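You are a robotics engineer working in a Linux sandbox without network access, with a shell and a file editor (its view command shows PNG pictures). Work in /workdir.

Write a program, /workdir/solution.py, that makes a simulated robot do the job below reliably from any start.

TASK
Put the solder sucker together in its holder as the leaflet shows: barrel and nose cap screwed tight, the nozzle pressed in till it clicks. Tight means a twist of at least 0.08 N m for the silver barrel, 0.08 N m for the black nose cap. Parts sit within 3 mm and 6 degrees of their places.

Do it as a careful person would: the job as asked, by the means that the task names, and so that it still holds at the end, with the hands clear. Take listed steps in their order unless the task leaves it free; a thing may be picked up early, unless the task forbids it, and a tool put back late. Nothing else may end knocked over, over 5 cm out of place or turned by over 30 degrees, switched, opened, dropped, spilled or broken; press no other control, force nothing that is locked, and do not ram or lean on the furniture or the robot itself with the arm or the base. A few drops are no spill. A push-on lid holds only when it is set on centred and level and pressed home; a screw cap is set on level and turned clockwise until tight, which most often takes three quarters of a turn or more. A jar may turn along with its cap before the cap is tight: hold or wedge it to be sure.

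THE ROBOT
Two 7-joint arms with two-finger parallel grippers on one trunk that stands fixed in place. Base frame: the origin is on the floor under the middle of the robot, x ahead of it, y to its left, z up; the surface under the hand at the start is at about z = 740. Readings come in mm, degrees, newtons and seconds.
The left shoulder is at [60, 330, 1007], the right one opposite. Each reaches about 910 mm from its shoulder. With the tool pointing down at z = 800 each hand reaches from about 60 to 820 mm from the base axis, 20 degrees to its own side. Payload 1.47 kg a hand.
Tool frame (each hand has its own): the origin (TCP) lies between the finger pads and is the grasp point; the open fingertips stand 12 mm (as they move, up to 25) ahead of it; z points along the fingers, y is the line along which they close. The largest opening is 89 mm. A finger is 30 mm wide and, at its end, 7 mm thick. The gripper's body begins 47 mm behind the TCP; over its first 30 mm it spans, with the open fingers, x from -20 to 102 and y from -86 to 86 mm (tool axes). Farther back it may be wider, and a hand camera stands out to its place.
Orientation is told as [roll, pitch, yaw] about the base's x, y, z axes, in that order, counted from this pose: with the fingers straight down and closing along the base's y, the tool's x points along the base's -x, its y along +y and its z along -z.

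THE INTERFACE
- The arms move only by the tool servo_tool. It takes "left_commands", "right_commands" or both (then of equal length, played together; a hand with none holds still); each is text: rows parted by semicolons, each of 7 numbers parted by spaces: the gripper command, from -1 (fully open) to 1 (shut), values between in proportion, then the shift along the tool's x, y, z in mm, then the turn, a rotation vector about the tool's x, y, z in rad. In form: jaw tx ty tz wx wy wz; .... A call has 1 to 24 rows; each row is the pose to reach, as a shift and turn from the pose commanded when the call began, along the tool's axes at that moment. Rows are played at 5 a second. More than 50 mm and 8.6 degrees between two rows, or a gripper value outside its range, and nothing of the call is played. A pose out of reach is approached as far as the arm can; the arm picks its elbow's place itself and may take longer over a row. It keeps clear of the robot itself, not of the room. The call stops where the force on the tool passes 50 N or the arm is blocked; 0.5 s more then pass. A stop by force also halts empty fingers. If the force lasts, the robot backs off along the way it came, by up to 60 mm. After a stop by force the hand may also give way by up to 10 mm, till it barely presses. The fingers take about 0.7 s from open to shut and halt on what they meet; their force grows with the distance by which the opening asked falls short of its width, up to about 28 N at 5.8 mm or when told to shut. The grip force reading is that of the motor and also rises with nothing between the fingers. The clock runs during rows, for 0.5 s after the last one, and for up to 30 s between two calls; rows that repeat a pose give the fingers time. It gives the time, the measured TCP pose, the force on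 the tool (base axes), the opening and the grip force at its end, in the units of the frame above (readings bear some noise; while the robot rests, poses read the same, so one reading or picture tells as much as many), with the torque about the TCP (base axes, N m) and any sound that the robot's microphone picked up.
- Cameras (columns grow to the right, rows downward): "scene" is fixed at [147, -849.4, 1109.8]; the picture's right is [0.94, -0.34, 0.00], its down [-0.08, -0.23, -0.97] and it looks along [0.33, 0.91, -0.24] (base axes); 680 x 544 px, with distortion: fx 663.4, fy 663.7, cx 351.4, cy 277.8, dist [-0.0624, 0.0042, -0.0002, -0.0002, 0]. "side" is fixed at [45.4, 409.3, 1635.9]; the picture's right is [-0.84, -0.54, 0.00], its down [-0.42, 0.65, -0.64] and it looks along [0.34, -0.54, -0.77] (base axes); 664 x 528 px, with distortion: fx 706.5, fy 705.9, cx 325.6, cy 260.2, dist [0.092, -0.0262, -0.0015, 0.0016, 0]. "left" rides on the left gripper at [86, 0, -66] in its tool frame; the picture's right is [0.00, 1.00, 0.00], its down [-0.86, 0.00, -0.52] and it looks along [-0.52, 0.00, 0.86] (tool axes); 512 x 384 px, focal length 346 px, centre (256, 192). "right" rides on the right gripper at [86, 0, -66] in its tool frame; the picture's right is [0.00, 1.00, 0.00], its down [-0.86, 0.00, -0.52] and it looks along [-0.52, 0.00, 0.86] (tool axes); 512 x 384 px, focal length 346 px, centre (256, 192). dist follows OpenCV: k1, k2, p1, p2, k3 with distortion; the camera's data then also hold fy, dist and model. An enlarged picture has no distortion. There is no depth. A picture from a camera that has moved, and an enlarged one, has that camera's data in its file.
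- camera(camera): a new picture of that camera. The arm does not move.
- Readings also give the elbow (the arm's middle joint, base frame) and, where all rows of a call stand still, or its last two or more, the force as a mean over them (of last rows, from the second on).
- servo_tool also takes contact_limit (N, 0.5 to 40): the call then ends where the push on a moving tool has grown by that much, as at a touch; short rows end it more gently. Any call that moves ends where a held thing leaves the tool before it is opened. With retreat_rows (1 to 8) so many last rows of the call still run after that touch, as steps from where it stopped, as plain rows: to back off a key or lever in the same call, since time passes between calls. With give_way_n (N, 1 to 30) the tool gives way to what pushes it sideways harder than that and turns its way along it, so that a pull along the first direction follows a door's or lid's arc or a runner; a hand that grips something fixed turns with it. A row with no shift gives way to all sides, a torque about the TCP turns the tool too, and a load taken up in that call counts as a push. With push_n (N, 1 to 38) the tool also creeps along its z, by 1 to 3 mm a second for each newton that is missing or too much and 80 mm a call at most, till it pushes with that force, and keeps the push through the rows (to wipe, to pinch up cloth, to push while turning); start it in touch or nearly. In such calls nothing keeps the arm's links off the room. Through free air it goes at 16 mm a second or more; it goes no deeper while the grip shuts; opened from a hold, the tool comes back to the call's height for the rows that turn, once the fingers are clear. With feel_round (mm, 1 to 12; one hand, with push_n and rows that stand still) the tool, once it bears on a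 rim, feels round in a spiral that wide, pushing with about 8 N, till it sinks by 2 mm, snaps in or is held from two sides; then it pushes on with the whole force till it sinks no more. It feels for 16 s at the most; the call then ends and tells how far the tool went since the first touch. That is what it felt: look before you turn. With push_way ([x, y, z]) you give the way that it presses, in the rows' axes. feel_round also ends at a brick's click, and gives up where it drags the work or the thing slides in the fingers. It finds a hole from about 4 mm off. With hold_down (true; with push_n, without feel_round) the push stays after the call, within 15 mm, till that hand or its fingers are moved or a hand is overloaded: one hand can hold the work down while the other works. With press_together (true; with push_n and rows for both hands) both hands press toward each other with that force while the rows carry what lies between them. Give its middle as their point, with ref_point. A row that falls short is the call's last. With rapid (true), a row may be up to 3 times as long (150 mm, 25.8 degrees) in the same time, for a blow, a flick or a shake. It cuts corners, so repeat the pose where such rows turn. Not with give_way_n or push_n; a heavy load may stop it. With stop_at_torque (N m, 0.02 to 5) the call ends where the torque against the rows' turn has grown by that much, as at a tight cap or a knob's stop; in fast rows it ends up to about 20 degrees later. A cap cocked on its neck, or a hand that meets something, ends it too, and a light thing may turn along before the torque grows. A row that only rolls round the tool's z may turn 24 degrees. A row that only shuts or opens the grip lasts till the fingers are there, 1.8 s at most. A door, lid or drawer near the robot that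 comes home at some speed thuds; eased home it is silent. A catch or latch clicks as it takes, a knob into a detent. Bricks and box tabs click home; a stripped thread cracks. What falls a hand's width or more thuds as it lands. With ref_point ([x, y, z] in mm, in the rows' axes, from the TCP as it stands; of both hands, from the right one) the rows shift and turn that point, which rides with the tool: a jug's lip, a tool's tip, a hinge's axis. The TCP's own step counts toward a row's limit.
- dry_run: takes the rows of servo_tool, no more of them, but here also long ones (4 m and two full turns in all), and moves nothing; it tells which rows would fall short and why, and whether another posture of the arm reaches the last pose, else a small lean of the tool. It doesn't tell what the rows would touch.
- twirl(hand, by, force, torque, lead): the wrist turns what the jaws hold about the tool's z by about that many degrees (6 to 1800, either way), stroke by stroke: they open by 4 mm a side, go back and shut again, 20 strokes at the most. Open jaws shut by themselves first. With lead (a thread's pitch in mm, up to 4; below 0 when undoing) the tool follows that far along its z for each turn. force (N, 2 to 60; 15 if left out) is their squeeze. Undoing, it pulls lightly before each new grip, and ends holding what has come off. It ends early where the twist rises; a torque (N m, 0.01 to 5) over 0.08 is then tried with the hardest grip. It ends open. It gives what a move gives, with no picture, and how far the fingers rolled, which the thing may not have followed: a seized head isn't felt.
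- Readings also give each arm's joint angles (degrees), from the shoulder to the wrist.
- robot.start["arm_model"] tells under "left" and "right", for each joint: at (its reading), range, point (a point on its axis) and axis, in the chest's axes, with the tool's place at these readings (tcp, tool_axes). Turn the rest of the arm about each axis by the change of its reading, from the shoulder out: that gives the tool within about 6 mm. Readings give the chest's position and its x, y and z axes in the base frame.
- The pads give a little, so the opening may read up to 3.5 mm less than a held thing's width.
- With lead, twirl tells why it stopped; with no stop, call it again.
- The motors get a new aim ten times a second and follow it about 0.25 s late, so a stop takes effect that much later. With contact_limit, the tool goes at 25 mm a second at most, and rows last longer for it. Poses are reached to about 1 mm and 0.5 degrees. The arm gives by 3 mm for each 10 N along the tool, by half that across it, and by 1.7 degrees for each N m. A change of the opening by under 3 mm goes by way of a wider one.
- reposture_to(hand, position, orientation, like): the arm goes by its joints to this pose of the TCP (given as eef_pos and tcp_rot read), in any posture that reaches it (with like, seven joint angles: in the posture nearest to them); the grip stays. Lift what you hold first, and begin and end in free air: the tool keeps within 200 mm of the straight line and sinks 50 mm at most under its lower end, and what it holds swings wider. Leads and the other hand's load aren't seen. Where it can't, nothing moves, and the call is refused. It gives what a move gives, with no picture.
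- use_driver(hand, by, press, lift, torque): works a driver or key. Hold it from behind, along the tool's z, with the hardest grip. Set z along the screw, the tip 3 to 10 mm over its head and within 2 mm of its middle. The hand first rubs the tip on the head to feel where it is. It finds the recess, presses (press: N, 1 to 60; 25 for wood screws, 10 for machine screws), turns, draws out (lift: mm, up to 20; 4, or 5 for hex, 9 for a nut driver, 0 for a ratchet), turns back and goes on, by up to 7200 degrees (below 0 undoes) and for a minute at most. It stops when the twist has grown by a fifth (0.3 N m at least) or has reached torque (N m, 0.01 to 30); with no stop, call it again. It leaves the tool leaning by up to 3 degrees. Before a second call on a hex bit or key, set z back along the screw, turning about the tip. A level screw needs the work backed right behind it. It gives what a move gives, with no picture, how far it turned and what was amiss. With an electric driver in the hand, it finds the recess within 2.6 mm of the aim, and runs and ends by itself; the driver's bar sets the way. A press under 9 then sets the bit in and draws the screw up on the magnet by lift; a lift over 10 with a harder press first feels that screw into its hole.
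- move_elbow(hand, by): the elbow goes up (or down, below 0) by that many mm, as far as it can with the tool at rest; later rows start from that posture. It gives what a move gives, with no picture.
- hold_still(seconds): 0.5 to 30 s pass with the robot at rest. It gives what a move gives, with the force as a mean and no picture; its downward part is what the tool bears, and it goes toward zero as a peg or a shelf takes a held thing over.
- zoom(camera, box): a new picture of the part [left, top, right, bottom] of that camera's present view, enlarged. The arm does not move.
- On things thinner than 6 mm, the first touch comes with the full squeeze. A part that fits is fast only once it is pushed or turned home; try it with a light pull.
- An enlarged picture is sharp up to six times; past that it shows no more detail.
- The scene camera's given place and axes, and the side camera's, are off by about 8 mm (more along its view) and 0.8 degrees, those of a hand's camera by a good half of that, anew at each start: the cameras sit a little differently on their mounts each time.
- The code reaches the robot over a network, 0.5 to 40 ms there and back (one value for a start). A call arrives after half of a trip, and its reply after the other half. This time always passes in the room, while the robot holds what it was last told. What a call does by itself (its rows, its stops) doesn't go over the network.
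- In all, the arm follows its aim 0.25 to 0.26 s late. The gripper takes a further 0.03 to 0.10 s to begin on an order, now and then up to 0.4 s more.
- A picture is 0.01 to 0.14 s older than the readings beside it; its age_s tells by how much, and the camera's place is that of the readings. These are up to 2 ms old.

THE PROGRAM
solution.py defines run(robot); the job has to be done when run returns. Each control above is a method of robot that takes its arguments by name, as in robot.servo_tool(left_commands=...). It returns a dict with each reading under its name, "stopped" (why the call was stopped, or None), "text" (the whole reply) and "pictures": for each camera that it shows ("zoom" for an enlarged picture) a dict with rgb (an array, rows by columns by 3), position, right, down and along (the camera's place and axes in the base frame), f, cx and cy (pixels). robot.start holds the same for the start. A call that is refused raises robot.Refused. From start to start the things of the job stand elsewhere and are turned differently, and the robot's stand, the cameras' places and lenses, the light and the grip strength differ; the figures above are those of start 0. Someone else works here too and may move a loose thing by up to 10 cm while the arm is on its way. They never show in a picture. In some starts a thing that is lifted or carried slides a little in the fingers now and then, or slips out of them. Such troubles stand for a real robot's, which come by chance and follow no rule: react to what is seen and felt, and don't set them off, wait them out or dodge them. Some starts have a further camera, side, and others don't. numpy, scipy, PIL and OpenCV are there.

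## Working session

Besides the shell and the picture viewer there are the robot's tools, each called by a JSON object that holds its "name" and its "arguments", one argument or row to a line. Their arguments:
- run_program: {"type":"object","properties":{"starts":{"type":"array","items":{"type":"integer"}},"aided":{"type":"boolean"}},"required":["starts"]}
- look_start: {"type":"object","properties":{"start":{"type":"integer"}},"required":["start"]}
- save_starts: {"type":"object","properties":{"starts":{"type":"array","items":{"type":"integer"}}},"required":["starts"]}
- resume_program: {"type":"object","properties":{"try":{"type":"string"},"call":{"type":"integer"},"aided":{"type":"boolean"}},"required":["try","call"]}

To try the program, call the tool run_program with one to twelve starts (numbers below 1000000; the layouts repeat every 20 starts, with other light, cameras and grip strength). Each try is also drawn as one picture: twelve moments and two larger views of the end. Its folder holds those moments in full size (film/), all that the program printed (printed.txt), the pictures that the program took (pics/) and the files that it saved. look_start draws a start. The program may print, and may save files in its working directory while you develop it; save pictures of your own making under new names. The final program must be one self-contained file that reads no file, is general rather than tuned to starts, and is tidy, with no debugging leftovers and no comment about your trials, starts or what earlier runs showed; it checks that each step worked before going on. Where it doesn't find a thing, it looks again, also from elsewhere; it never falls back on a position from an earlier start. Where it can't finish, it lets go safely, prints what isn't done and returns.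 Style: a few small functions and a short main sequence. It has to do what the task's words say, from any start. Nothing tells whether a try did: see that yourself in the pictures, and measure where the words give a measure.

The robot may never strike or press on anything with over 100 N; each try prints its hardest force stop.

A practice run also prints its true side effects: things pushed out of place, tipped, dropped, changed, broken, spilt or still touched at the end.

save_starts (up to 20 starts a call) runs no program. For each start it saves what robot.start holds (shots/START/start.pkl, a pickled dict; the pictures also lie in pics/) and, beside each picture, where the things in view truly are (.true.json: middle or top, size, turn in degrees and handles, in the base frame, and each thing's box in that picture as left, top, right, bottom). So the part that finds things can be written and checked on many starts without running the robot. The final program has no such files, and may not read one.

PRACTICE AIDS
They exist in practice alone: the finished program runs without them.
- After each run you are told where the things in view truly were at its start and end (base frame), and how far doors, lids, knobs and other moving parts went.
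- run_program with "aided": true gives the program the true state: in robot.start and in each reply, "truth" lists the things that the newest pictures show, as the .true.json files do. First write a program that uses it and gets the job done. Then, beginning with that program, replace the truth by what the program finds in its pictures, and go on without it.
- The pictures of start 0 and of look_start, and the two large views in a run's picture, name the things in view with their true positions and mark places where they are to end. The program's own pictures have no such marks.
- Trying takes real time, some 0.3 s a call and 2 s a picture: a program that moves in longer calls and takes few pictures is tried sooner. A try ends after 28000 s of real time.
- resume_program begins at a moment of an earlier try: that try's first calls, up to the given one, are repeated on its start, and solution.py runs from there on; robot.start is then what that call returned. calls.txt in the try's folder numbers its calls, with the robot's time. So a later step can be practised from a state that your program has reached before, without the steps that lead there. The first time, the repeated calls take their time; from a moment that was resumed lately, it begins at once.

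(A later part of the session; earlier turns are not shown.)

```bash
cd /workdir; sed -n 520,1010p dev/sol.py
```

```text
        middle = np.clip(c[:2] / c[2] * 346 + [256, 192], size, [512, 384] - size)
        return View(self.zoom([*(middle - size), *(middle + size)]), self)

    def panorama(self):
        """The part of the view that is free of the fingers, enlarged three times."""
        canvas, f = np.zeros((768, 1536, 3), np.uint8), 3 * 345.8
        for left, top in ((left, top) for left in (0, 170, 341) for top in (0, 128)):
            pic = self.zoom([left, top, left + 171, top + 128])
            k = f / pic['f']
            warp = np.array([[k, 0, 767.5 - k * (pic['cx'] - .5)], [0, k, 575.5 - k * (pic['cy'] - .5)]])
            cv2.warpAffine(pic['rgb'], warp, (1536, 768), canvas, borderMode=cv2.BORDER_TRANSPARENT)
        return View(dict(pic, rgb=canvas, f=f, cx=768, cy=576), self)


def camera_pose(eye, yaw, dip):
    """The tool's pose that puts its camera there, looking that way."""
    rot = attitude(yaw, dip - CAM_DIP)
    return frame(eye - rot @ CAM_AT, rot)


def calibrate(hand, tip):
    """Finds how the hand's camera really sits, from seven views of the nozzle's tip; gives the tip's place."""
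    views, pixels, guess = [], [], np.r_[tip, hand.mount]

    def errors(x):
        for view in views:
            view.set_mount(x[3:])
        misses = [(v.project(x[:3]) - p) * np.linalg.norm(x[:3] - v.pos) / v.f for v, p in zip(views, pixels)]
        return np.r_[np.ravel(misses), (x[:3] - tip) * .003, x[3:6] * .01, x[6:] * 10]

    for yaw, pitch, offset in ((0, 0, (0, 0, 130)), (0, 0, (-10, 55, 90)), (0, 0, (10, -55, 90)), (60, 0, (0, 0, 170)),
                               (120, 20, (0, 0, 100)), (120, -15, (-20, 0, 100)), (180, 0, (0, 0, 90))):
        rot = attitude(yaw * hand.side, pitch)
        hand.near(frame(guess[:3] - rot @ offset, rot))
        view = hand.look(guess[:3], 22)
        pixel = bore_of_nozzle(view, guess[:3])
        if pixel is not None:
            views.append(view)
            pixels.append(pixel)
            guess = least_squares(errors, guess, x_scale='jac').x
        elif not views:
            break
    if len(views) < 6 or abs(errors(guess)[:-9]).max() > .5:
        return None
    hand.mount = guess[3:]
    return guess[:3]


# ---------------------------------------------------------------- the job

class Bench:
    """The two hands and what is known of the things."""

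    def __init__(self, robot):
        self.state = dict(robot.start)
        self.left, self.right = self.hands = [Hand(robot, name, self.state) for name in ('left', 'right')]
        self.middle = .3 * (self.left.pos[1] + self.right.pos[1])
        self.loose, self.done, self.first_views = {}, [], []
        self.holder = self.stack = self.block = None
        self.worker = self.right

    @property
    def watcher(self):
        return self.left if self.worker is self.right else self.right

    def choose(self, point):
        """Gets a hand ready to work at a point and at the holder, and the other one to watch."""
        far = [max(hand.reach(point), hand.reach(self.holder[:3, 3])) for hand in self.hands]
        self.worker = self.right if far[1] < max(far[0], 670) else self.left
        self.watcher.park('watch')
        self.worker.park('work')
        return self.worker

    def watch(self, point, dip, swing=0.):
        """Has the other hand's camera look at a point from its side, swung toward the robot by some degrees."""
        yaw = (270 + swing) * self.watcher.side
        back = Rotation.from_euler('yz', [dip, yaw], degrees=True).apply([-270, 0, 0])
        self.watcher.near(camera_pose(point + back, yaw, dip))

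    def overview(self, shift=0.):
        """Four pictures that cover the bench."""
        views = []
        for hand in self.hands:
            hand.park('work')
        for dip in (88, 62):
            for hand in self.hands:
                hand.move(camera_pose([440 + shift, self.middle + hand.side * 130, 1200], 0, dip))
            views += [hand.panorama() for hand in self.hands]
        for hand in self.hands:
            hand.park('work')
        for view, earlier in zip(views, self.first_views):
            view.earlier = earlier
        return views

    def calibrate(self):
        """Takes a first overview and calibrates both cameras on the nozzle."""
        waiting = list(self.hands)
        for shift in (0, -50, 50, 0):
            views = self.overview(shift)
            for _, pose in search(PARTS['nozzle'], views, upright(PARTS['nozzle']), 8, 4):
                tip = carry(pose, UP * PARTS['nozzle'].height)
                while waiting and tip is not None:
                    tip = calibrate(waiting[0], tip)
                    waiting[0].park('work')
                    waiting = waiting[tip is not None:]
                if not waiting:
                    for view in views:
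                        view.set_mount(getattr(self, view.hand).mount)
                    self.first_views = views
                    return
        raise Trouble('the nozzle was not found')

    def note(self, views, lost=None):
        """Notes the likeliest places of the loose parts, taking the plainest finds first; a lost one may have fallen."""
        finds = [(score, name, pose) for name, kind in PARTS.items() if name not in self.done
                 for score, pose in search(kind, views, upright(kind))]
        if lost:
            finds += [(score, lost, pose) for score, pose in search(PARTS[lost], views, fallen(PARTS[lost]), count=6, new=True)]
        self.loose, taken, doubtful = {name: [] for name in PARTS if name not in self.done}, [], []
        for _, name, pose in sorted(finds, key=lambda find: -find[0]):
            if np.linalg.norm((pose - self.holder)[:2, 3]) < 30:
                continue
            if self.loose[name] or any(np.linalg.norm((pose - other)[:2, 3]) < 18 for other in taken):
                doubtful.append((name, pose))
            else:
                self.loose[name].append(pose)
                taken.append(pose)
        for name, pose in doubtful:
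            self.loose[name].append(pose)
        if self.block is None and self.loose['nozzle'] and self.loose['piston']:
            a, b = (self.loose[name][0][:3, 3] for name in ('nozzle', 'piston'))
            self.block = frame((a + b) / 2, spin(UP * (np.arctan2(*(b - a)[1::-1]) - HOLES_BEARING)))

    def floor(self, points):
        """The height of what lies under the points: the block if any of them is over it, else the table."""
        return BLOCK if self.block is None or gap_to(BLOCK_PLAN, self.block, points).min() < 4 else TABLE

    def built(self):
        """What has been put together so far."""
        solids = [s._replace(z0=s.z0 + PARTS[name].seat, z1=s.z1 + PARTS[name].seat)
                  for name in self.done if name not in ('spring', 'filter') for s in PARTS[name].solids]
        return Kind(solids, max([32.3] + [s.z1 for s in solids]))

    def things(self, but=None):
        """Solids and poses of all that stands on the bench."""
        return [(HOLDER.solids, self.holder), (self.built().solids, self.stack)] + [
            (PARTS[name].solids, poses[0]) for name, poses in self.loose.items() if name != but and poses]

    def clear_height(self):
        return max(self.stack[2, 3] + self.built().height, TABLE + 95) + 25


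def find_holder(bench):
    hand = bench.right
    rests = [frame(UP * TABLE, spin(UP * np.radians(yaw))) for yaw in range(-20, 21, 10)]
    for _, pose in search(HOLDER, bench.first_views, rests):
        top, near = carry(pose, UP * 25), []
        for yaw in (0, -80, -160):
            hand.move(frame(top + UP * 120, attitude(yaw)))
            near.append(hand.look(top, 50))
        score, pose = refine(HOLDER, pose, near, (2, 2, .5, 0, 0, 5))
        if score > .2:
            bench.holder, bench.stack = pose, raised(pose, 7.7)
            return
    raise Trouble('the holder was not found')


def grasp_on_end(bench, hand, name, pose, depth):
    """The tool's pose for taking a part that is on end that leaves the most room to its neighbours."""
    kind = PARTS[name]
    angles, jaws = np.arange(16) * np.pi / 8 + .01, gripper(kind.width + 12)
    corners = np.vstack([ring(s, angles, s.z1, s.r) for s in jaws[:4]])
    others = np.vstack([carry(place, ring(s, angles, z, s.r)) for solids, place in bench.things(name)
                        for s in solids for z in np.arange(s.z1, s.z0 - 1, -5)])
    yaws = yaw_of(pose) * hand.side + np.array([0, 12, 24, 180]) if name == 'handle' else np.arange(-60, 106, 15)
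    yaws, best_yaw = yaws[yaws > hand.least_yaw(pose[:3, 3])] * hand.side, yaw_of(pose) * (name == 'handle')
    choices = []
    for yaw, pitch, offset in product(yaws, (0, -8, 8, -16, 16, -24, 24), (0, -9, 9)):
        rot = tipped(UP, pose[:3, 2]) @ attitude(yaw, pitch)
        grasp = frame(carry(pose, UP * (kind.height - depth)) - rot @ [offset, 0, TIP], rot)
        tips = carry(grasp, corners)
        lift = max(bench.floor(tips) + 2 - tips[:, 2].min(), 0)
        room = gap_to(jaws, raised(grasp, lift), others).min()
        awkward = abs(yaw - best_yaw) / 60 + abs(pitch) / 4 + abs(offset) / 1.5 + 8 * lift / depth
        choices.append((min(room, 6) + min(room, 15) / 2 - awkward, raised(grasp, lift)))
    return max(choices, key=lambda c: c[0])[1]


def plan_grasp(bench, hand, name, pose):
    """The tool's pose for taking a part: by its top if it stands, else by its foot."""
    kind, axis = PARTS[name], pose[:3, 2]
    if stands(pose):
        return grasp_on_end(bench, hand, name, pose, kind.depth)
    if not lies(pose):
        return grasp_on_end(bench, hand, name, flipped(kind, pose), kind.split)
    rot = tipped(axis * [1, 1, 0], axis) @ attitude(np.degrees(np.arctan2(axis[1], axis[0])))
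    return frame(carry(pose, UP * (kind.split - 15)) + rot[:, 2] * (min(kind.width / 2 - 2.2, 6) - TIP), rot)


def fit_loose(bench, name, pose, views):
    """Score and pose of a loose part near a pose, taking care which way round it is."""
    kind = PARTS[name]
    lean = 2 if name == 'piston' else .5 * sunk(pose)
    spread, pivot = ((1.5, 3, 3, 8, 5, 0), kind.height / 2) if lies(pose) else ((3, 3, .3, lean, lean, 0), kind.height)
    blockers = bench.things(name) + [BLOCK_TOP] * sunk(pose)
    guesses = [pose] + [flipped(kind, pose)] * (lies(pose) or name == 'cap')
    score, pose = max((refine(kind, guess, views, spread, blockers, pivot) for guess in guesses), key=lambda fit: fit[0])
    if name == 'handle' and score > .22:
        faced = face_button(pose, views)
        if faced is None:
            return score * lies(pose), pose
        return refine(kind, faced, views, (1, 1, .3, .5, .5, 4), blockers, kind.height)
    return score, pose


def inspect(bench, hand, name, pose):
    """Measures a loose part from close by; gives its pose, or None if it isn't there."""
    kind, views = PARTS[name], []
    middle, half = carry(pose, UP * kind.height * .6), kind.height * (.3 + .2 * lies(pose)) + 22
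    yaw = np.degrees(hand.split(plan_grasp(bench, hand, name, pose))[0])
    way = hand.side * (1 if yaw * hand.side < 45 else -1)
    for turn in (180, 60, 0) if name == 'handle' or lies(pose) else (60, 0):
        hand.near(frame([*middle[:2], bench.clear_height() + TIP], attitude(yaw + turn * way)))
        views.append(hand.look(middle, half))
    score, pose = fit_loose(bench, name, pose, views)
    return pose if score > .27 else None


def take(hand, name, pose, grasp):
    """Closes in on a part and grips it; gives the way back."""
    kind, by_top = PARTS[name], pose[:3, 2] @ grasp[:3, 2] < -.7
    way = pose[:3, 2] if by_top else -grasp[:3, 2]
    near = frame(way * (max(kind.depth, kind.width) + 8)) @ grasp
    hand.move(near, contact_limit=4)
    hand.settle(near, 1.5)
    hand.move(frame(way) @ grasp, contact_limit=4)
    hand.settle(grasp)
    hand.grip(kind.width - 3)
    gap = hand.grip(0)
    if not hand.holds(kind):
        hand.grip(kind.width + 12)
        raise Trouble(f'the fingers closed to {gap} mm on the {name}')
    if name != 'handle' and by_top:
        pose = frame(pose[:3, 3], tipped(-grasp[:3, 2], pose[:3, 2]) @ grasp[:3, :3] @ TOOL_DOWN)
    hand.held = np.linalg.inv(hand.pose) @ pose
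    return way


def hand_over(bench, name):
    """Passes a part that is held by its foot to the other hand, which takes it by its top."""
    giver, taker, kind = bench.worker, bench.watcher, PARTS[name]
    pitch = -45 if lies(giver.load) else -90
    giver.park('watch')
    giver.move(frame([480, 26 * giver.side, 1070], attitude(270 * giver.side, pitch)))
    pose, rot = giver.load, attitude(270 * taker.side, pitch)
    rot = tipped(-rot[:, 2], pose[:3, 2]) @ rot
    grasp = frame(carry(pose, UP * (max(kind.height - kind.depth, kind.split + 1.5) + TIP)), rot)
    taker.grip(kind.width + 12)
    taker.move(grasp @ frame(-UP * 70))
    take(taker, name, pose, grasp)
    spot = carry(giver.taken_from, UP * kind.height / 2)
    bench.worker, giver.held, taker.taken_from = taker, None, frame([*spot[:2], BLOCK if spot[2] > BLOCK else TABLE])
    giver.grip(kind.width + 12)
    giver.move(giver.pose @ frame(-UP * 50), step=15)
    giver.park('watch')
    taker.park('work')


def pick(bench, name):
    """Gets a part into the working hand, upright and over all the others."""
    kind = PARTS[name]
    for pose in bench.loose[name]:
        hand = bench.choose(pose[:3, 3])
        pose = inspect(bench, hand, name, pose)
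        if pose is not None:
            break
    else:
        raise Trouble(f'the {name} was not found')
    grasp = plan_grasp(bench, hand, name, pose)
    hand.grip(kind.width + 12)
    hand.move(raised(grasp, max(hand.pos[2] - grasp[2, 3], 0)))
    way = take(hand, name, pose, grasp)
    hand.taken_from = pose
    hand.move(frame(way * 28) @ hand.pose, step=8)
    hand.move(raised(hand.pose, bench.clear_height() - hand.load[2, 3]))
    if not stands(pose):
        hand_over(bench, name)


def aligned(hand, target, keyed):
    """The tool's pose that brings the held part to the target; unless it is keyed, with the least turn."""
    if not keyed:
        target = frame(target[:3, 3], tipped(hand.load[:3, 2], target[:3, 2]) @ hand.load[:3, :3])
    return target @ np.linalg.inv(hand.held)


def measure(bench, name):
    """Measures the held part and what it is to go into, with both cameras."""
    hand, kind, built = bench.worker, PARTS[name], bench.built()
    of_part, of_stack, dip = [], [], 20 if built.height < 120 else 6
    for camera, stand in ((hand, None), (bench.watcher, (dip + 6, 20)), (bench.watcher, (dip, 0))):
        if stand:
            bench.watch(carry(bench.stack, UP * (built.height + 10)), *stand)
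        of_part.append(camera.look(carry(hand.load, UP * kind.height / 2), kind.height * .5 + 14))
        of_stack += [camera.look(carry(bench.stack, UP * (built.height - 35)), 50)] if bench.done else []
    tilt, roll = kind.height / 60, 7 * (name == 'handle')
    as_taken, as_slid = (refine(kind, hand.load, of_part, spread, [hand.body], kind.height - kind.depth / 2)
                         for spread in ((1.5, 1, 1.5, tilt, tilt, roll), (3, 1, 4, tilt, 6, 2 * roll)))
    score, part = as_slid if as_slid[0] > as_taken[0] + .02 else as_taken
    if score < .12 or not hand.holds(kind):
        raise Trouble(f'the {name} is not in the fingers')
    hand.held = np.linalg.inv(hand.pose) @ part
    if bench.done:
        blockers = [hand.body, (kind.solids, part), (HOLDER.solids, bench.holder)]
        _, bench.stack = refine(built, bench.stack, of_stack, (.7, .7, 1, .8, .8, 1), blockers, 40)


def lower(hand, axis, mouth, deepest, snaps=False):
    """Feels the held part down an axis, through a mouth at that height; tells whether it went in (and snapped)."""
    firm = 16 if snaps else 6
    for aim in [np.zeros(2), *circle(.7, 0, 3)[:, :2]]:
        force = np.zeros(3)
        for step in range(60):
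            *aside, height = (np.linalg.inv(axis) @ hand.load)[:3, 3]
            miss, inside, blocked = aim - aside, height < mouth - 2.2, force[2] > firm
            print('dbg', np.round(aside, 1), round(height - mouth, 1), force.round(1))
            if hand.read('finger_gap') < 1:
                raise Trouble('the part has slipped out of the fingers')
            if 'heard: snap' in hand.state['text'] if snaps else inside and (blocked or height < deepest + .6):
                return True
            if blocked or height < deepest:
                break
            if inside or height > mouth + 3:
                down = min(np.clip(abs(height - mouth) / 2, 2, 4), height - deepest + .3)
            else:
                down = 0 if height > mouth + .5 and np.linalg.norm(miss) > .45 and step % 4 else 1.5
            force = hand.nudge(axis[:3, :3] @ np.r_[.7 * miss + .1 * force[:2], -down]) @ axis[:3, :3]
        hand.nudge(axis[:3, 2] * (force[2] / 3 + mouth + 2.5 - height))
    return False


def insert(bench, name):
    """Carries the held part to the holder, sets it in and lets go."""
    hand, kind, keyed, mouth = bench.worker, PARTS[name], name == 'handle', bench.built().height
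    pitch = np.degrees(np.arcsin(hand.load[:3, 2] @ hand.pose[:3, 0]))
    hand.move(frame([*bench.stack[:2, 3], hand.pos[2]], attitude(0, pitch)))
    for _ in range(5):
        hand.move(aligned(hand, bench.stack @ frame(UP * (mouth + 16)), keyed))
        measure(bench, name)
        hand.move(aligned(hand, bench.stack @ frame(UP * (mouth + 8)), keyed))
        fingertips = carry(np.linalg.inv(hand.held), UP * TIP)[2]
        deepest = max(kind.seat - (5 if name == 'nozzle' else 1), mouth + 1 - fingertips)
        if lower(hand, bench.stack, mouth, deepest, name == 'nozzle'):
            return hand.release(kind)
        hand.move(raised(hand.pose, 10))
    raise Trouble(f'the {name} does not go in')


def screw(bench, name):
    """Takes a new hold on the sucker's axis and turns the part till it is tight."""
    hand, kind = bench.worker, PARTS[name]
    bench.watcher.park('watch')
    rot = tipped(UP, bench.stack[:3, 2]) @ attitude(0)
    hold = frame(carry(bench.stack, UP * (kind.seat + THREAD + kind.height - kind.depth + TIP)), rot)
    hand.grip(kind.width + 10)
    hand.move(raised(hold, 40))
    hand.move(hold, contact_limit=5)
    hand.settle(hold, .4)
    for _ in range(3):
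        hand.call(hand.robot.twirl, hand=hand.name, by=1260, force=20, torque=TORQUE, lead=1)
        if 'rose to the torque' in hand.state['text']:
            return hand.release(kind)
    hand.release(kind)
    raise Trouble(f'the {name} does not get tight')


def in_barrel(bench, name):
    """Looks straight down the barrel for the spring's bright top coil or the filter's yellow."""
    hand, mouth, top = bench.worker, bench.built().height, PARTS[name].seat + PARTS[name].height
    hand.move(camera_pose(carry(bench.stack, UP * (mouth + 160)), 90 * hand.side, 90))
    view = hand.look(carry(bench.stack, UP * mouth), 25)
    _, axis = refine(Kind([Solid(mouth, mouth, r) for r in (8.4, 9.6)], mouth), bench.stack, [view], (2, 2, 0, 0, 0, 0))
    inside, rim = (view.sample('light' if name == 'spring' else 'yellow', [carry(axis, circle(r, z)) for r in radii])
                   for z, radii in ((top, np.arange(4, 7.2, .3)), (mouth, np.arange(8, 10, .3))))
    print('dbg', np.median(inside.max(0)) - np.median(rim.max(0)), np.median(inside[:7].min(0)) - np.median(rim), '\n')
    if name == 'spring':
        return np.median(inside.max(0)) > np.median(rim.max(0)) - .5
    return np.median(inside[:7].min(0)) > np.median(rim) + .3


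def above_seat(bench, name):
    """Looks how far the part stands above its seat in the sucker; infinite if it isn't there."""
    if name in ('spring', 'filter'):
        return 0 if in_barrel(bench, name) else np.inf
    hand, kind = bench.worker, PARTS[name]
    place = bench.stack @ frame(UP * kind.seat)
    top = carry(place, UP * kind.height)
    hand.move(frame(top + UP * 60, attitude(0)))
    bench.watch(top, 26)
    views = [camera.look(top - UP * 15, 35) for camera in bench.hands]
    score, pose = refine(kind, place, views, (.7, .7, 2, 1, 1, 2), [hand.body] + bench.things(name), kind.height)
    above = (pose - place)[2, 3]
    return above if score > .27 and above > -3 else np.inf


def put_back(bench, name):
    """Sets a part that is still held down where it was taken from, and opens the fingers."""
    hand, kind, place = bench.worker, PARTS[name], bench.worker.taken_from
    bench.watcher.park('watch')
    if hand.held is not None and hand.holds(kind):
        mouth = BLOCK - place[2, 3] if sunk(place) else 5
        hand.park('work')
        hand.move(aligned(hand, raised(place, bench.clear_height() - TABLE), True))
        hand.move(aligned(hand, raised(place, mouth + 8), True), contact_limit=5)
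        if stands(place):
            lower(hand, place, mouth, -1)
        else:
            hand.slide(aligned(hand, place, True), step=3, contact_limit=3)
    if hand.jaw > .9:
        hand.release(kind)


def put_in(bench, name):
    """Gets a part into its place; after a mishap it looks over the bench anew and tries again."""
    for attempt in range(6):
        try:
            if attempt:
                put_back(bench, name)
                bench.note(bench.overview(), name)
                bench.choose(bench.holder[:3, 3])
            if not attempt or above_seat(bench, name) > 10:
                pick(bench, name)
                insert(bench, name)
            if name in SCREWED:
                screw(bench, name)
            if above_seat(bench, name) > 2:
                raise Trouble(f'the {name} does not sit in its place')
            bench.done.append(name)
            del bench.loose[name]
            return
        except Trouble as trouble:
            print(f'A try at the {name} failed: {trouble}')
    put_back(bench, name)
    raise Trouble(f'the {name} could not be put in')


def run(robot):
    bench = Bench(robot)
    try:
        bench.calibrate()
        find_holder(bench)
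        bench.note(bench.first_views)
        for name in PARTS:
            put_in(bench, name)
    except Trouble as trouble:
        print(f'Not put in: {", ".join(name for name in PARTS if name not in bench.done)}; {trouble}')
    for hand in bench.hands:
        with suppress(Trouble):
            hand.park(hand.role or 'work')
```

```bash
cd /workdir; cat dev/hooks.py; cat dev/ik.py; ls runs | tail -12
```

```text
import sys,os,time,pickle,traceback,re
import numpy as np,cv2
import sol
from sol import *
np.set_printoptions(precision=2,suppress=True,linewidth=220)
F=None; N=[0]; CALLS=[0]; FITS=[]
def pr(*a):
    print(*a,file=F,flush=True)
def overlay(v,solids,pose,blockers=()):
    im=v.rgb.copy()
    for u in v.project(carry(pose,outline(solids,pose,v.pos,1.5,blockers)[0])):
        if abs(u).max()<5000: cv2.circle(im,tuple(np.rint(u*16).astype(int).tolist()),12,(255,0,0),-1,cv2.LINE_AA,4)
    return im
def kname(kind):
    return next((n for n,k in list(PARTS.items())+[('holder',HOLDER)] if k is kind),'stack')
def fp(p): return f'{p[:3,3]} rot{np.degrees(turn_of(p[:3,:3])).round(1)}'
def save(im,tag):
    os.makedirs('d',exist_ok=True); N[0]+=1; cv2.imwrite(f'd/{N[0]:03d}_{tag}.jpg',im[...,::-1]); return N[0]
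_ref=sol.refine; LAST={}
def flush():
    if LAST:
        kind,pose,views,spread,blockers,pivot,s,p=LAST['x']; LAST.clear()
        ids=[save(overlay(v,kind.solids,p,blockers),kname(kind)) for v in views if v.rgb.shape[1]<1000]
        d=np.linalg.inv(pose)@p
        pr(f'  fit {kname(kind)} {s:.2f} foot {p[:3,3]} axis {np.degrees(p[:2,2])} yaw {yaw_of(p):.1f} | moved {d[:3,3]} top {carry(d,UP*kind.height)-UP*kind.height} pics {ids}')
        for v in views: v.fields.clear()
        if ids: FITS.append(dict(name=kname(kind),kind=kind,pose=pose,views=views,spread=spread,blockers=blockers,pivot=pivot,score=s,result=p,ids=ids))
def ref(kind,pose,views,spread,blockers=(),pivot=0.):
    s,p=_ref(kind,pose,views,spread,blockers,pivot)
    if LAST and (LAST['x'][2] is not views or LAST['x'][0] is not kind): flush()
    if not LAST or s>LAST['x'][6]+(.02 if spread[0]==3 and spread[2]==4 else 0): LAST['x']=(kind,pose,views,spread,blockers,pivot,s,p)
    return s,p
sol.refine=ref
_se=sol.search
def se(kind,views,*a,**k):
    flush(); r=_se(kind,views,*a,**k); pr('  search',kname(kind),[(round(float(s),2),*p[:3,3].round().astype(int).tolist(),*([round(np.degrees(np.arctan2(p[1,2],p[0,2])))] if lies(p) else [])) for s,p in r]); return r
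sol.search=se
_cal=sol.calibrate
def cal(h,tip):
    r=_cal(h,tip); pr('  calib',h.name,tip,r,h.mount[:3]); return r
sol.calibrate=cal
def lp(*a):
    flush()
    if a[0]=='dbg': print(*a[1:],end='; ',file=F); return
    pr('>>',*a)
    if not str(a[0]).startswith(('insert','t:','dbg')) and len(str(a[0]))<200: print(*a)
sol.print=lp
_note=sol.Bench.note; OV=[0]
def note(b,views,lost=None):
    t=time.time(); _note(b,views,lost); pr('  note',lost,round(time.time()-t),'s'); OV[0]+=1; pickle.dump((views,b.holder,list(b.done)),open(f'ov{OV[0]}.pkl','wb'))
    pr('  loose',{n:p[0][:3,3].round().astype(int).tolist() for n,p in b.loose.items() if p})
sol.Bench.note=note
_pick=sol.pick
def pick(b,name):
    if os.path.exists('/workdir/dev/NEG') and name in('spring','filter'):
        b.choose(b.holder[:3,3]); pr('  NEG',name); r=sol.above_seat(b,name); flush(); pr('  NEG result',r); b.watcher.park('watch')
    _pick(b,name)
sol.pick=pick
class Spy:
    def __init__(s,r): s.r=r; s.start=r.start; s.Refused=r.Refused; s.f=open('c.txt','w')
    def __getattr__(s,n):
        def f(**k):
            flush(); CALLS[0]+=1
            o=getattr(s.r,n)(**k)
            if n in('zoom','camera'): return o
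            h=k.get('hand') or ('left' if 'left_commands' in k else 'right')
            rows=k.get(h+'_commands','').split(';')
            lines=[l for l in o['text'].split('\n') if not re.match(r'(t:|left.|right.|chest|picture)',l)]
            msg=f"#{CALLS[0]} t{o.get('t')} {n} {h} n{len(rows)} { {a:b for a,b in k.items() if 'comm' not in a and a not in('hand','like')} } -> {o.get(h+'_eef_pos')} {o.get(h+'_tcp_rot')} F{o.get(h+'_contact_force')} T{o.get(h+'_wrist_torque')} gap {o.get(h+'_finger_gap')} {o.get(h+'_grasp_force')} {' '.join(lines)[:400]}"
            print(msg,o.get(h+'_joint angles'),file=s.f,flush=True)
            if o['stopped'] or n not in('servo_tool','reposture_to') or re.search('sound|heard|click|thud|reach|crack',o['text']): pr(msg)
            return o
        return f
def run(robot,main=None):
    global F
    F=open('o.txt','w'); t=time.time()
    try: (main or sol.run)(Spy(robot))
    except Exception as e:
        flush(); pr(traceback.format_exc()); print('EXC',repr(e))
    flush(); pr('real',round(time.time()-t),'calls',CALLS[0],'rss',__import__('resource').getrusage(0).ru_maxrss//1000)
    for f in FITS:
        for v in f['views']: v.fields={}
    pickle.dump(FITS,open('fits.pkl','wb'))
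import sys; sys.path.insert(0,'/workdir/dev')
from lib import *; from truth import *
from scipy.optimize import least_squares
M=start(0)['arm_model']
def fk(h,q):
    m=M[h]; R=np.eye(3); t=np.zeros(3); pts=[]
    for a,p,at,v in zip(m['axis'],m['point'],m['at'],q):
        pts.append(R@p+t+[0,0,1007])
        r=Rot.from_rotvec(np.array(a)*np.radians(v-at)).as_matrix()
        t=t+R@(p-r@p); R=R@r
    return R@m['tcp']+t+[0,0,1007],R@np.array(m['tool_axes']).T,np.array(pts)
def ik(h,p,R,q0=None):
    m=M[h]; lo,hi=np.array(m['range']).T; q0=np.array(m['at'] if q0 is None else q0)
    def res(q):
        P,Q,_=fk(h,q)
        return np.r_[P-p,np.degrees(Rot.from_matrix(Q@R.T).as_rotvec())*3,(q-q0)*.004,np.maximum(0,25-np.minimum(q-lo,hi-q))*.02]
    s=least_squares(res,q0,bounds=(lo+1,hi-1))
    return s.x,np.abs(s.fun[:6]).max(),np.minimum(s.x-lo,hi-s.x).min()
if __name__=='__main__':
  for H in ([435,0,850],[540,-130,850],[430,-190,850],[540,-30,900]):
    for bear,pit in ((60,-40),(75,-40),(90,-40),(75,-20)):
        R=Rot.from_euler('z',-bear,degrees=True).as_matrix()@rot([0,pit,0])
        d=np.array([np.cos(np.radians(bear)),-np.sin(np.radians(bear)),0])
        p=np.array(H)-250*d+[0,0,86]-R@[86,0,-66]
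        q,e,m=ik('left',p,R); print(H,bear,pit,p.round(),q.round(),round(e,1),round(m),fk('left',q)[2][3].round())
024_start13
024_start2
024_start7
024_start9
025_start0
025_start2
025_start7
025_start9
026_start0
026_start2
026_start7
026_start9
```

```bash
cd /workdir; for r in runs/026*; do echo == $r; grep -v '^\[' $r/o.txt | cut -c1-220 | tail -30; done; cat dev/plan.txt
```

```text
== runs/026_start0
  search cap [(0.41, 306, 69, 766), (0.17, 300, 70, 740), (0.12, 380, -3, 766), (0.12, 724, -254, 766)]
  search nozzle [(0.15, 274, 45, 760), (0.1, 437, -99, 760), (0.08, 666, 93, 760), (0.08, 664, -150, 760)]
  search barrel [(0.25, 436, -102, 766), (0.23, 436, -104, 740), (0.18, 437, -156, 776, 92), (0.16, 437, -153, 750, 92), (0.12, 677, -247, 750, -15), (0.12, 436, -130, 740)]
  note barrel 58 s
  loose {'barrel': [437, -156, 776], 'spring': [564, 129, 740], 'filter': [329, 4, 766], 'cap': [306, 69, 766], 'nozzle': [274, 45, 760]}
  fit barrel 0.07 foot [ 432.75 -100.55  829.12] axis [1.58 1.29] yaw 0.8 | moved [-2.52 -1.05  1.36] top [-0.3   0.27  1.32] pics [45, 46]
  fit barrel 0.22 foot [436.75 -75.23 777.85] axis [  0.56 -56.57] yaw -88.5 | moved [ 2.35 -3.08 -5.68] top [-9.55 -0.67 -6.67] pics [47, 48, 49]
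  fit barrel 0.25 foot [435.37 -70.57 756.99] axis [  1.15 -56.06] yaw -88.2 | moved [ 7.49 -1.78 -7.39] top [-7.95 -0.16 -9.02] pics [50, 51, 52]
  fit barrel 0.02 foot [ 434.65 -130.44  765.97] axis [0. 0.] yaw 0.0 | moved [-3.85  0.06 -0.03] top [-3.85  0.06 -0.03] pics [53, 54]
  fit barrel 0.09 foot [ 756.91 -272.18  750.66] axis [-54.17  18.66] yaw 163.2 | moved [ 1.16 -4.11 -8.94] top [ 0.54  1.66 -9.17] pics [55, 56, 57]
#570 t957.4 servo_tool right n6 {} -> [720.2, -254.8, 1031.0] [0.1, 0.1, -14.5] F[1.2, 0.4, -0.2] T[0.03, 0.01, -0.02] gap 88.9 0.0 
  fit barrel 0.07 foot [ 436.07 -116.91  739.76] axis [0. 0.] yaw 0.0 | moved [ 0.57 13.59 -0.24] top [ 0.57 13.59 -0.24] pics [58, 59]
>> A try at the barrel failed: the barrel was not found
  search barrel [(0.25, 436, -102, 766), (0.24, 434, -104, 740), (0.18, 437, -129, 740), (0.17, 437, -130, 766)]
  search spring [(0.28, 563, 129, 740), (0.17, 558, 129, 766), (0.11, 701, -36, 766), (0.06, 724, -273, 766)]
  search filter [(0.32, 329, 4, 766), (0.19, 431, -98, 766), (0.15, 434, -96, 740), (0.13, 329, 4, 740)]
  search cap [(0.4, 306, 69, 766), (0.17, 300, 76, 740), (0.13, 352, 54, 766), (0.12, 380, -3, 766)]
  search nozzle [(0.12, 274, 45, 760), (0.1, 437, -99, 760), (0.09, 431, -132, 760), (0.09, 664, 86, 760)]
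  search barrel [(0.26, 436, -104, 766), (0.24, 434, -104, 740), (0.23, 663, -146, 750, -83), (0.22, 650, -128, 776, -83), (0.22, 660, -123, 750, -83), (0.2, 657, -99, 750, -83)]
  note barrel 56 s
  loose {'barrel': [663, -146, 750], 'spring': [563, 129, 740], 'filter': [329, 4, 766], 'cap': [306, 69, 766], 'nozzle': [274, 45, 760]}
  fit barrel 0.07 foot [ 432.69 -100.02  829.72] axis [2.35 0.49] yaw 0.2 | moved [-2.57 -0.52  1.97] top [ 0.66 -0.26  1.9 ] pics [60, 61]
  fit barrel 0.25 foot [ 665.93 -143.94  743.74] axis [  7.46 -56.81] yaw 97.4 | moved [-5.76 -2.91 -1.51] top [-5.65 -3.15 -1.51] pics [62, 63, 64]
  fit barrel 0.13 foot [ 650.16 -129.42  774.47] axis [  6.6  -56.88] yaw 97.0 | moved [-1.03 -0.21  1.66] top [1.66 0.67 1.6 ] pics [65, 66, 67]
  fit barrel 0.25 foot [ 663.29 -123.27  743.73] axis [  7.47 -56.81] yaw -82.6 | moved [-5.77 -3.03  0.35] top [-5.79 -3.29  0.35] pics [68, 69, 70]
  fit barrel 0.26 foot [659.81 -96.33 743.66] axis [  7.38 -56.82] yaw 97.4 | moved [-5.84 -2.93 -2.62] top [-5.33 -3.07 -2.62] pics [71, 72, 73]
  fit barrel 0.03 foot [ 434.85 -130.6   765.91] axis [0. 0.] yaw 0.0 | moved [-2.15 -0.1  -0.09] top [-2.15 -0.1  -0.09] pics [74, 75]
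>> A try at the barrel failed: the barrel was not found
>> Not put in: barrel, spring, filter, cap, nozzle; the barrel could not be put in
real 1440 calls 676 rss 389
== runs/026_start2
  fit piston 0.12 foot [485.6  -51.41 767.43] axis [-0.72  0.82] yaw 0.9 | moved [ 0.95 -1.17 -7.84] top [-0.01 -0.1  -7.85] pics [24, 25]
  fit piston 0.39 foot [ 346.7  -124.16  742.92] axis [ -7.76 -56.6 ] yaw 80.0 | moved [-4.68  3.55  1.59] top [ 1.06 -2.2   1.16] pics [26, 27, 28]
>> A try at the piston failed: it found no way there; nothing moved
#434 t777.6 servo_tool right n7 {'contact_limit': 3} -> [341.6, -172.7, 767.4] [0.1, -4.3, -97.8] F[0.5, -0.1, -0.3] T[-0.03, 0.01, -0.01] gap 14.8 28.2 stopped in row 7 (right hand): the force on the tool changed by as 
  search piston [(0.27, 431, 158, 745), (0.13, 468, -46, 745), (0.12, 352, -184, 745), (0.07, 395, -300, 745)]
  search barrel [(0.26, 552, -54, 740), (0.25, 485, -50, 766), (0.22, 485, -50, 740), (0.18, 486, 111, 766)]
  search spring [(0.3, 284, -36, 740), (0.21, 287, -38, 766), (0.1, 430, 68, 766), (0.07, 431, 70, 740)]
  search filter [(0.39, 428, 164, 766), (0.15, 428, 172, 740), (0.13, 341, -184, 766), (0.13, 336, -192, 740)]
  search cap [(0.36, 473, 98, 766), (0.22, 474, 100, 740), (0.14, 722, -136, 766), (0.13, 424, 172, 740)]
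  search nozzle [(0.17, 428, 64, 760), (0.13, 284, -36, 760), (0.08, 718, -158, 760), (0.08, 724, -116, 760)]
  search piston [(0.21, 349, -122, 748, -102), (0.16, 357, -117, 774, -102), (0.12, 350, -184, 740), (0.08, 356, -183, 766), (0.07, 565, 48, 774, 92), (0.07, 571, 126, 748, -92)]
  note piston 46 s
  loose {'piston': [349, -122, 748], 'barrel': [552, -54, 740], 'spring': [284, -36, 740], 'filter': [428, 164, 766], 'cap': [473, 98, 766], 'nozzle': [428, 64, 760]}
  fit piston 0.17 foot [483.8  -50.   767.67] axis [0.74 0.43] yaw -2.1 | moved [-0.87  0.21 -7.6 ] top [ 0.1   0.8  -7.61] pics [29, 30]
  fit piston 0.43 foot [ 347.63 -123.27  742.45] axis [ -9.72 -56.28] yaw 79.0 | moved [-5.15  1.05  1.67] top [ 0.96 -2.08  1.36] pics [31, 32, 33]
>> A try at the piston failed: it found no way there; nothing moved
  search piston [(0.31, 431, 158, 745), (0.13, 352, -183, 745), (0.12, 468, -45, 745), (0.08, 395, -300, 745)]
  search barrel [(0.27, 554, -54, 740), (0.24, 485, -50, 766), (0.23, 485, -50, 740), (0.18, 486, 111, 766)]
  search spring [(0.33, 284, -36, 740), (0.2, 287, -39, 766), (0.12, 432, 68, 766), (0.09, 432, 69, 740)]
  search filter [(0.33, 431, 164, 766), (0.19, 431, 170, 740), (0.12, 336, -190, 740), (0.12, 341, -183, 766)]
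  search cap [(0.38, 473, 98, 766), (0.21, 474, 100, 740), (0.14, 722, -134, 766), (0.12, 425, 171, 740)]
  search nozzle [(0.18, 431, 66, 760), (0.14, 282, -36, 760), (0.09, 498, -34, 760), (0.09, 725, -116, 760)]
  search piston [(0.22, 349, -122, 748, -102), (0.15, 355, -117, 774, -102), (0.11, 350, -184, 740), (0.09, 356, -182, 766), (0.07, 571, 112, 748, 92), (0.06, 565, 48, 774, 92)]
  note piston 42 s
  loose {'piston': [349, -122, 748], 'barrel': [554, -54, 740], 'spring': [284, -36, 740], 'filter': [431, 164, 766], 'cap': [473, 98, 766], 'nozzle': [431, 66, 760]}
  fit piston 0.17 foot [486.47 -48.19 767.79] axis [-0.8  -1.43] yaw -0.5 | moved [ 1.77  2.06 -7.49] top [ 0.74  0.15 -7.52] pics [34, 35]
  fit piston 0.40 foot [ 346.94 -122.75  743.79] axis [ -9.39 -56.43] yaw 79.2 | moved [-3.81  1.83  1.31] top [ 0.35 -1.76  1.11] pics [36, 37, 38]
>> A try at the piston failed: it found no way there; nothing moved
>> Not put in: piston, barrel, spring, filter, cap, nozzle; the piston could not be put in
real 1308 calls 604 rss 362
== runs/026_start7
  note spring 32 s
  loose {'spring': [627, -144, 747], 'filter': [502, 4, 766], 'cap': [545, 18, 766], 'nozzle': [486, -66, 760]}
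  fit stack 0.31 foot [ 487.38 -199.68  748.07] axis [-0.77 -0.14] yaw -0.2 | moved [2.07 0.23 0.  ] top [2.07 0.23 0.  ] pics [42]
-1.625201 -1.9244142 
;   fit spring 0.28 foot [ 627.57 -144.33  746.81] axis [-43.4  -37.35] yaw 42.0 | moved [-0.04 -0.71 -0.  ] top [ 1.37  1.02 -0.07] pics [43, 44, 45]
>> A try at the spring failed: it found no way there; nothing moved
  search spring [(0.1, 730, -138, 766), (0.07, 488, -69, 766), (0.07, 490, -64, 740), (0.07, 598, -162, 740)]
  search filter [(0.41, 502, 4, 766), (0.11, 498, -204, 766), (0.1, 504, 9, 740), (0.09, 472, -80, 766)]
  search cap [(0.36, 545, 18, 766), (0.15, 497, 6, 766), (0.14, 506, 9, 740), (0.14, 506, -200, 740)]
  search nozzle [(0.18, 488, -66, 760), (0.09, 702, -255, 760), (0.08, 455, 194, 760), (0.08, 683, -105, 760)]
  search spring [(0.24, 627, -144, 747, -137), (0.1, 581, -181, 747, 36), (0.08, 610, -157, 747, 36), (0.08, 620, -136, 773, -137), (0.07, 598, -162, 740), (0.06, 458, 225, 773, 180)]
  note spring 27 s
  loose {'spring': [627, -144, 747], 'filter': [502, 4, 766], 'cap': [545, 18, 766], 'nozzle': [488, -66, 760]}
  fit stack 0.31 foot [ 487.44 -199.23  748.07] axis [-0.77 -0.14] yaw -0.2 | moved [ 2.13  0.68 -0.  ] top [ 2.13  0.68 -0.  ] pics [46]
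-1.6148098 -1.9114494 
;   fit spring 0.30 foot [ 597.08 -170.8   748.03] axis [43.3  37.43] yaw 42.0 | moved [ 1.18 -0.86 -0.34] top [-0.74  0.78 -0.42] pics [47, 48, 49]
>> A try at the spring failed: it found no way there; nothing moved
  search spring [(0.1, 730, -138, 766), (0.08, 488, -64, 766), (0.07, 488, -64, 740), (0.07, 598, -162, 740)]
  search filter [(0.4, 502, 4, 766), (0.11, 498, -204, 766), (0.11, 504, 9, 740), (0.09, 504, -207, 740)]
  search cap [(0.35, 545, 18, 766), (0.14, 550, 20, 740), (0.14, 506, 9, 740), (0.14, 498, 6, 766)]
  search nozzle [(0.17, 488, -66, 760), (0.09, 724, 0, 760), (0.08, 230, -51, 760), (0.08, 702, -255, 760)]
  search spring [(0.29, 626, -144, 747, -137), (0.12, 639, -132, 747, -137), (0.09, 580, -181, 747, 36), (0.08, 612, -144, 773, -137), (0.07, 598, -162, 740), (0.05, 594, -158, 766)]
  note spring 29 s
  loose {'spring': [626, -144, 747], 'filter': [502, 4, 766], 'cap': [545, 18, 766], 'nozzle': [488, -66, 760]}
  fit stack 0.30 foot [ 487.51 -198.96  748.07] axis [-0.77 -0.14] yaw -0.2 | moved [ 2.19  0.94 -0.  ] top [ 2.19  0.94 -0.  ] pics [50]
-1.637142 -1.9512687 
;   fit spring 0.29 foot [ 596.6  -170.01  747.78] axis [43.56 37.18] yaw 41.8 | moved [ 0.93 -0.74  0.94] top [-0.26  1.16  0.88] pics [51, 52, 53]
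>> A try at the spring failed: it found no way there; nothing moved
>> Not put in: spring, filter, cap, nozzle; the spring could not be put in
real 1389 calls 662 rss 392
== runs/026_start9
  fit nozzle 0.04 foot [732.52 101.11 759.96] axis [ 0.12 -0.11] yaw 0.0 | moved [ 1.52  3.61 -0.04] top [ 1.58  3.55 -0.04] pics [98, 99]
#813 t1471.6 servo_tool left n5 {} -> [714.7, 107.4, 969.6] [-0.5, -0.1, 42.5] F[-1.5, -0.8, 1.5] T[-0.02, -0.03, -0.06] gap 89.4 0.3 
  fit nozzle 0.03 foot [624.89 -64.01 759.91] axis [ 0.1  -0.07] yaw 0.0 | moved [ 0.39 -7.01 -0.09] top [ 0.44 -7.04 -0.09] pics [100, 101]
  fit nozzle 0.05 foot [ 568.66 -166.59  771.45] axis [57.02 -5.34] yaw -7.0 | moved [-0.55 -0.    4.55] top [-1.41 -1.58  4.49] pics [102, 103, 104]
  fit nozzle 0.05 foot [417.08 113.84 774.94] axis [55.35 -7.04] yaw -3.6 | moved [ 2.94  7.66 -1.42] top [-3.43 11.1  -2.37] pics [105, 106, 107]
>> A try at the nozzle failed: the nozzle was not found
  search nozzle [(0.1, 652, -158, 760), (0.09, 434, 86, 760), (0.08, 440, -6, 760), (0.08, 575, -168, 760)]
  search nozzle [(0.14, 448, 96, 772, 180), (0.12, 450, 110, 746, 180), (0.1, 660, -179, 772, 77), (0.09, 574, -166, 766), (0.08, 446, 116, 772, 180), (0.08, 628, -50, 766)]
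  note nozzle 27 s
  loose {'nozzle': [448, 96, 772]}
  fit nozzle 0.05 foot [434.44  -2.64 905.65] axis [-0.2   2.11] yaw -1.0 | moved [-0.31 -2.24  0.3 ] top [-0.44 -1.22  0.28] pics [108, 109]
  fit nozzle 0.09 foot [447.17  89.01 768.96] axis [-56.53   7.57] yaw -3.8 | moved [-3.04 -6.99  0.83] top [-0.35 -3.29  0.45] pics [110, 111, 112]
  fit nozzle 0.09 foot [447.44 111.78 743.77] axis [-56.61   7.25] yaw -3.6 | moved [-2.23  2.28  2.06] top [0.23 5.82 1.72] pics [113, 114, 115]
  fit nozzle 0.06 foot [ 665.04 -180.82  769.24] axis [ 1.09 56.73] yaw -97.0 | moved [-2.76  5.03 -1.08] top [ 1.13 -0.62 -1.93] pics [116, 117, 118]
  fit nozzle 0.05 foot [ 640.72 -155.97  760.13] axis [ 0.39 -0.23] yaw 0.0 | moved [-10.78   1.53   0.13] top [-10.59   1.42   0.13] pics [119, 120]
  fit nozzle 0.04 foot [431.81  86.65 759.92] axis [-0.   -0.07] yaw -0.0 | moved [-2.19  1.15 -0.08] top [-2.19  1.11 -0.08] pics [121, 122]
  fit nozzle 0.07 foot [ 574.6  -173.56  766.1 ] axis [0. 0.] yaw 0.0 | moved [ 1.1  -7.06  0.1 ] top [ 1.1  -7.06  0.1 ] pics [123, 124]
  fit nozzle 0.13 foot [443.78 111.49 768.48] axis [-56.03   9.72] yaw -4.9 | moved [-3.52 -4.01  2.72] top [-0.08  0.74  2.1 ] pics [125, 126, 127]
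  fit nozzle 0.06 foot [631.2  -39.88 766.1 ] axis [0. 0.] yaw 0.0 | moved [3.7  9.62 0.1 ] top [3.7  9.62 0.1 ] pics [128, 129]
  fit nozzle 0.07 foot [ 574.53 -173.58  760.04] axis [0.07 0.12] yaw -0.0 | moved [-0.47 -5.58  0.04] top [-0.44 -5.53  0.04] pics [130, 131]
>> A try at the nozzle failed: the nozzle was not found
  search nozzle [(0.09, 434, 86, 760), (0.09, 652, -146, 760), (0.09, 440, -3, 760), (0.08, 630, -50, 760)]
  search nozzle [(0.15, 448, 96, 772, 180), (0.11, 662, -179, 772, 77), (0.1, 450, 110, 746, 180), (0.08, 574, -166, 766), (0.08, 628, -50, 766), (0.08, 446, 87, 746, 180)]
  note nozzle 46 s
  loose {'nozzle': [448, 96, 772]}
  fit nozzle 0.05 foot [435.45   0.07 901.4 ] axis [ 0.38 -0.55] yaw -2.3 | moved [ 0.61  0.5  -3.95] top [ 0.81  0.23 -3.95] pics [132, 133]
  fit nozzle 0.08 foot [415.71 101.38 774.63] axis [55.64 -6.13] yaw -3.1 | moved [ 2.63 -5.38 -4.29] top [-3.35 -2.38 -5.1 ] pics [134, 135, 136]
>> A try at the nozzle failed: it found no way there; nothing moved
>> Not put in: nozzle; the nozzle could not be put in
real 1870 calls 1015 rss 386
{0:dict(barrel='lay',filter='drop',nozzle='lay'),2:dict(piston='lay',spring='lay',cap='flip'),7:dict(spring='drop',cap='lay',nozzle='drop'),9:dict(filter='lay',nozzle='lay')}
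```

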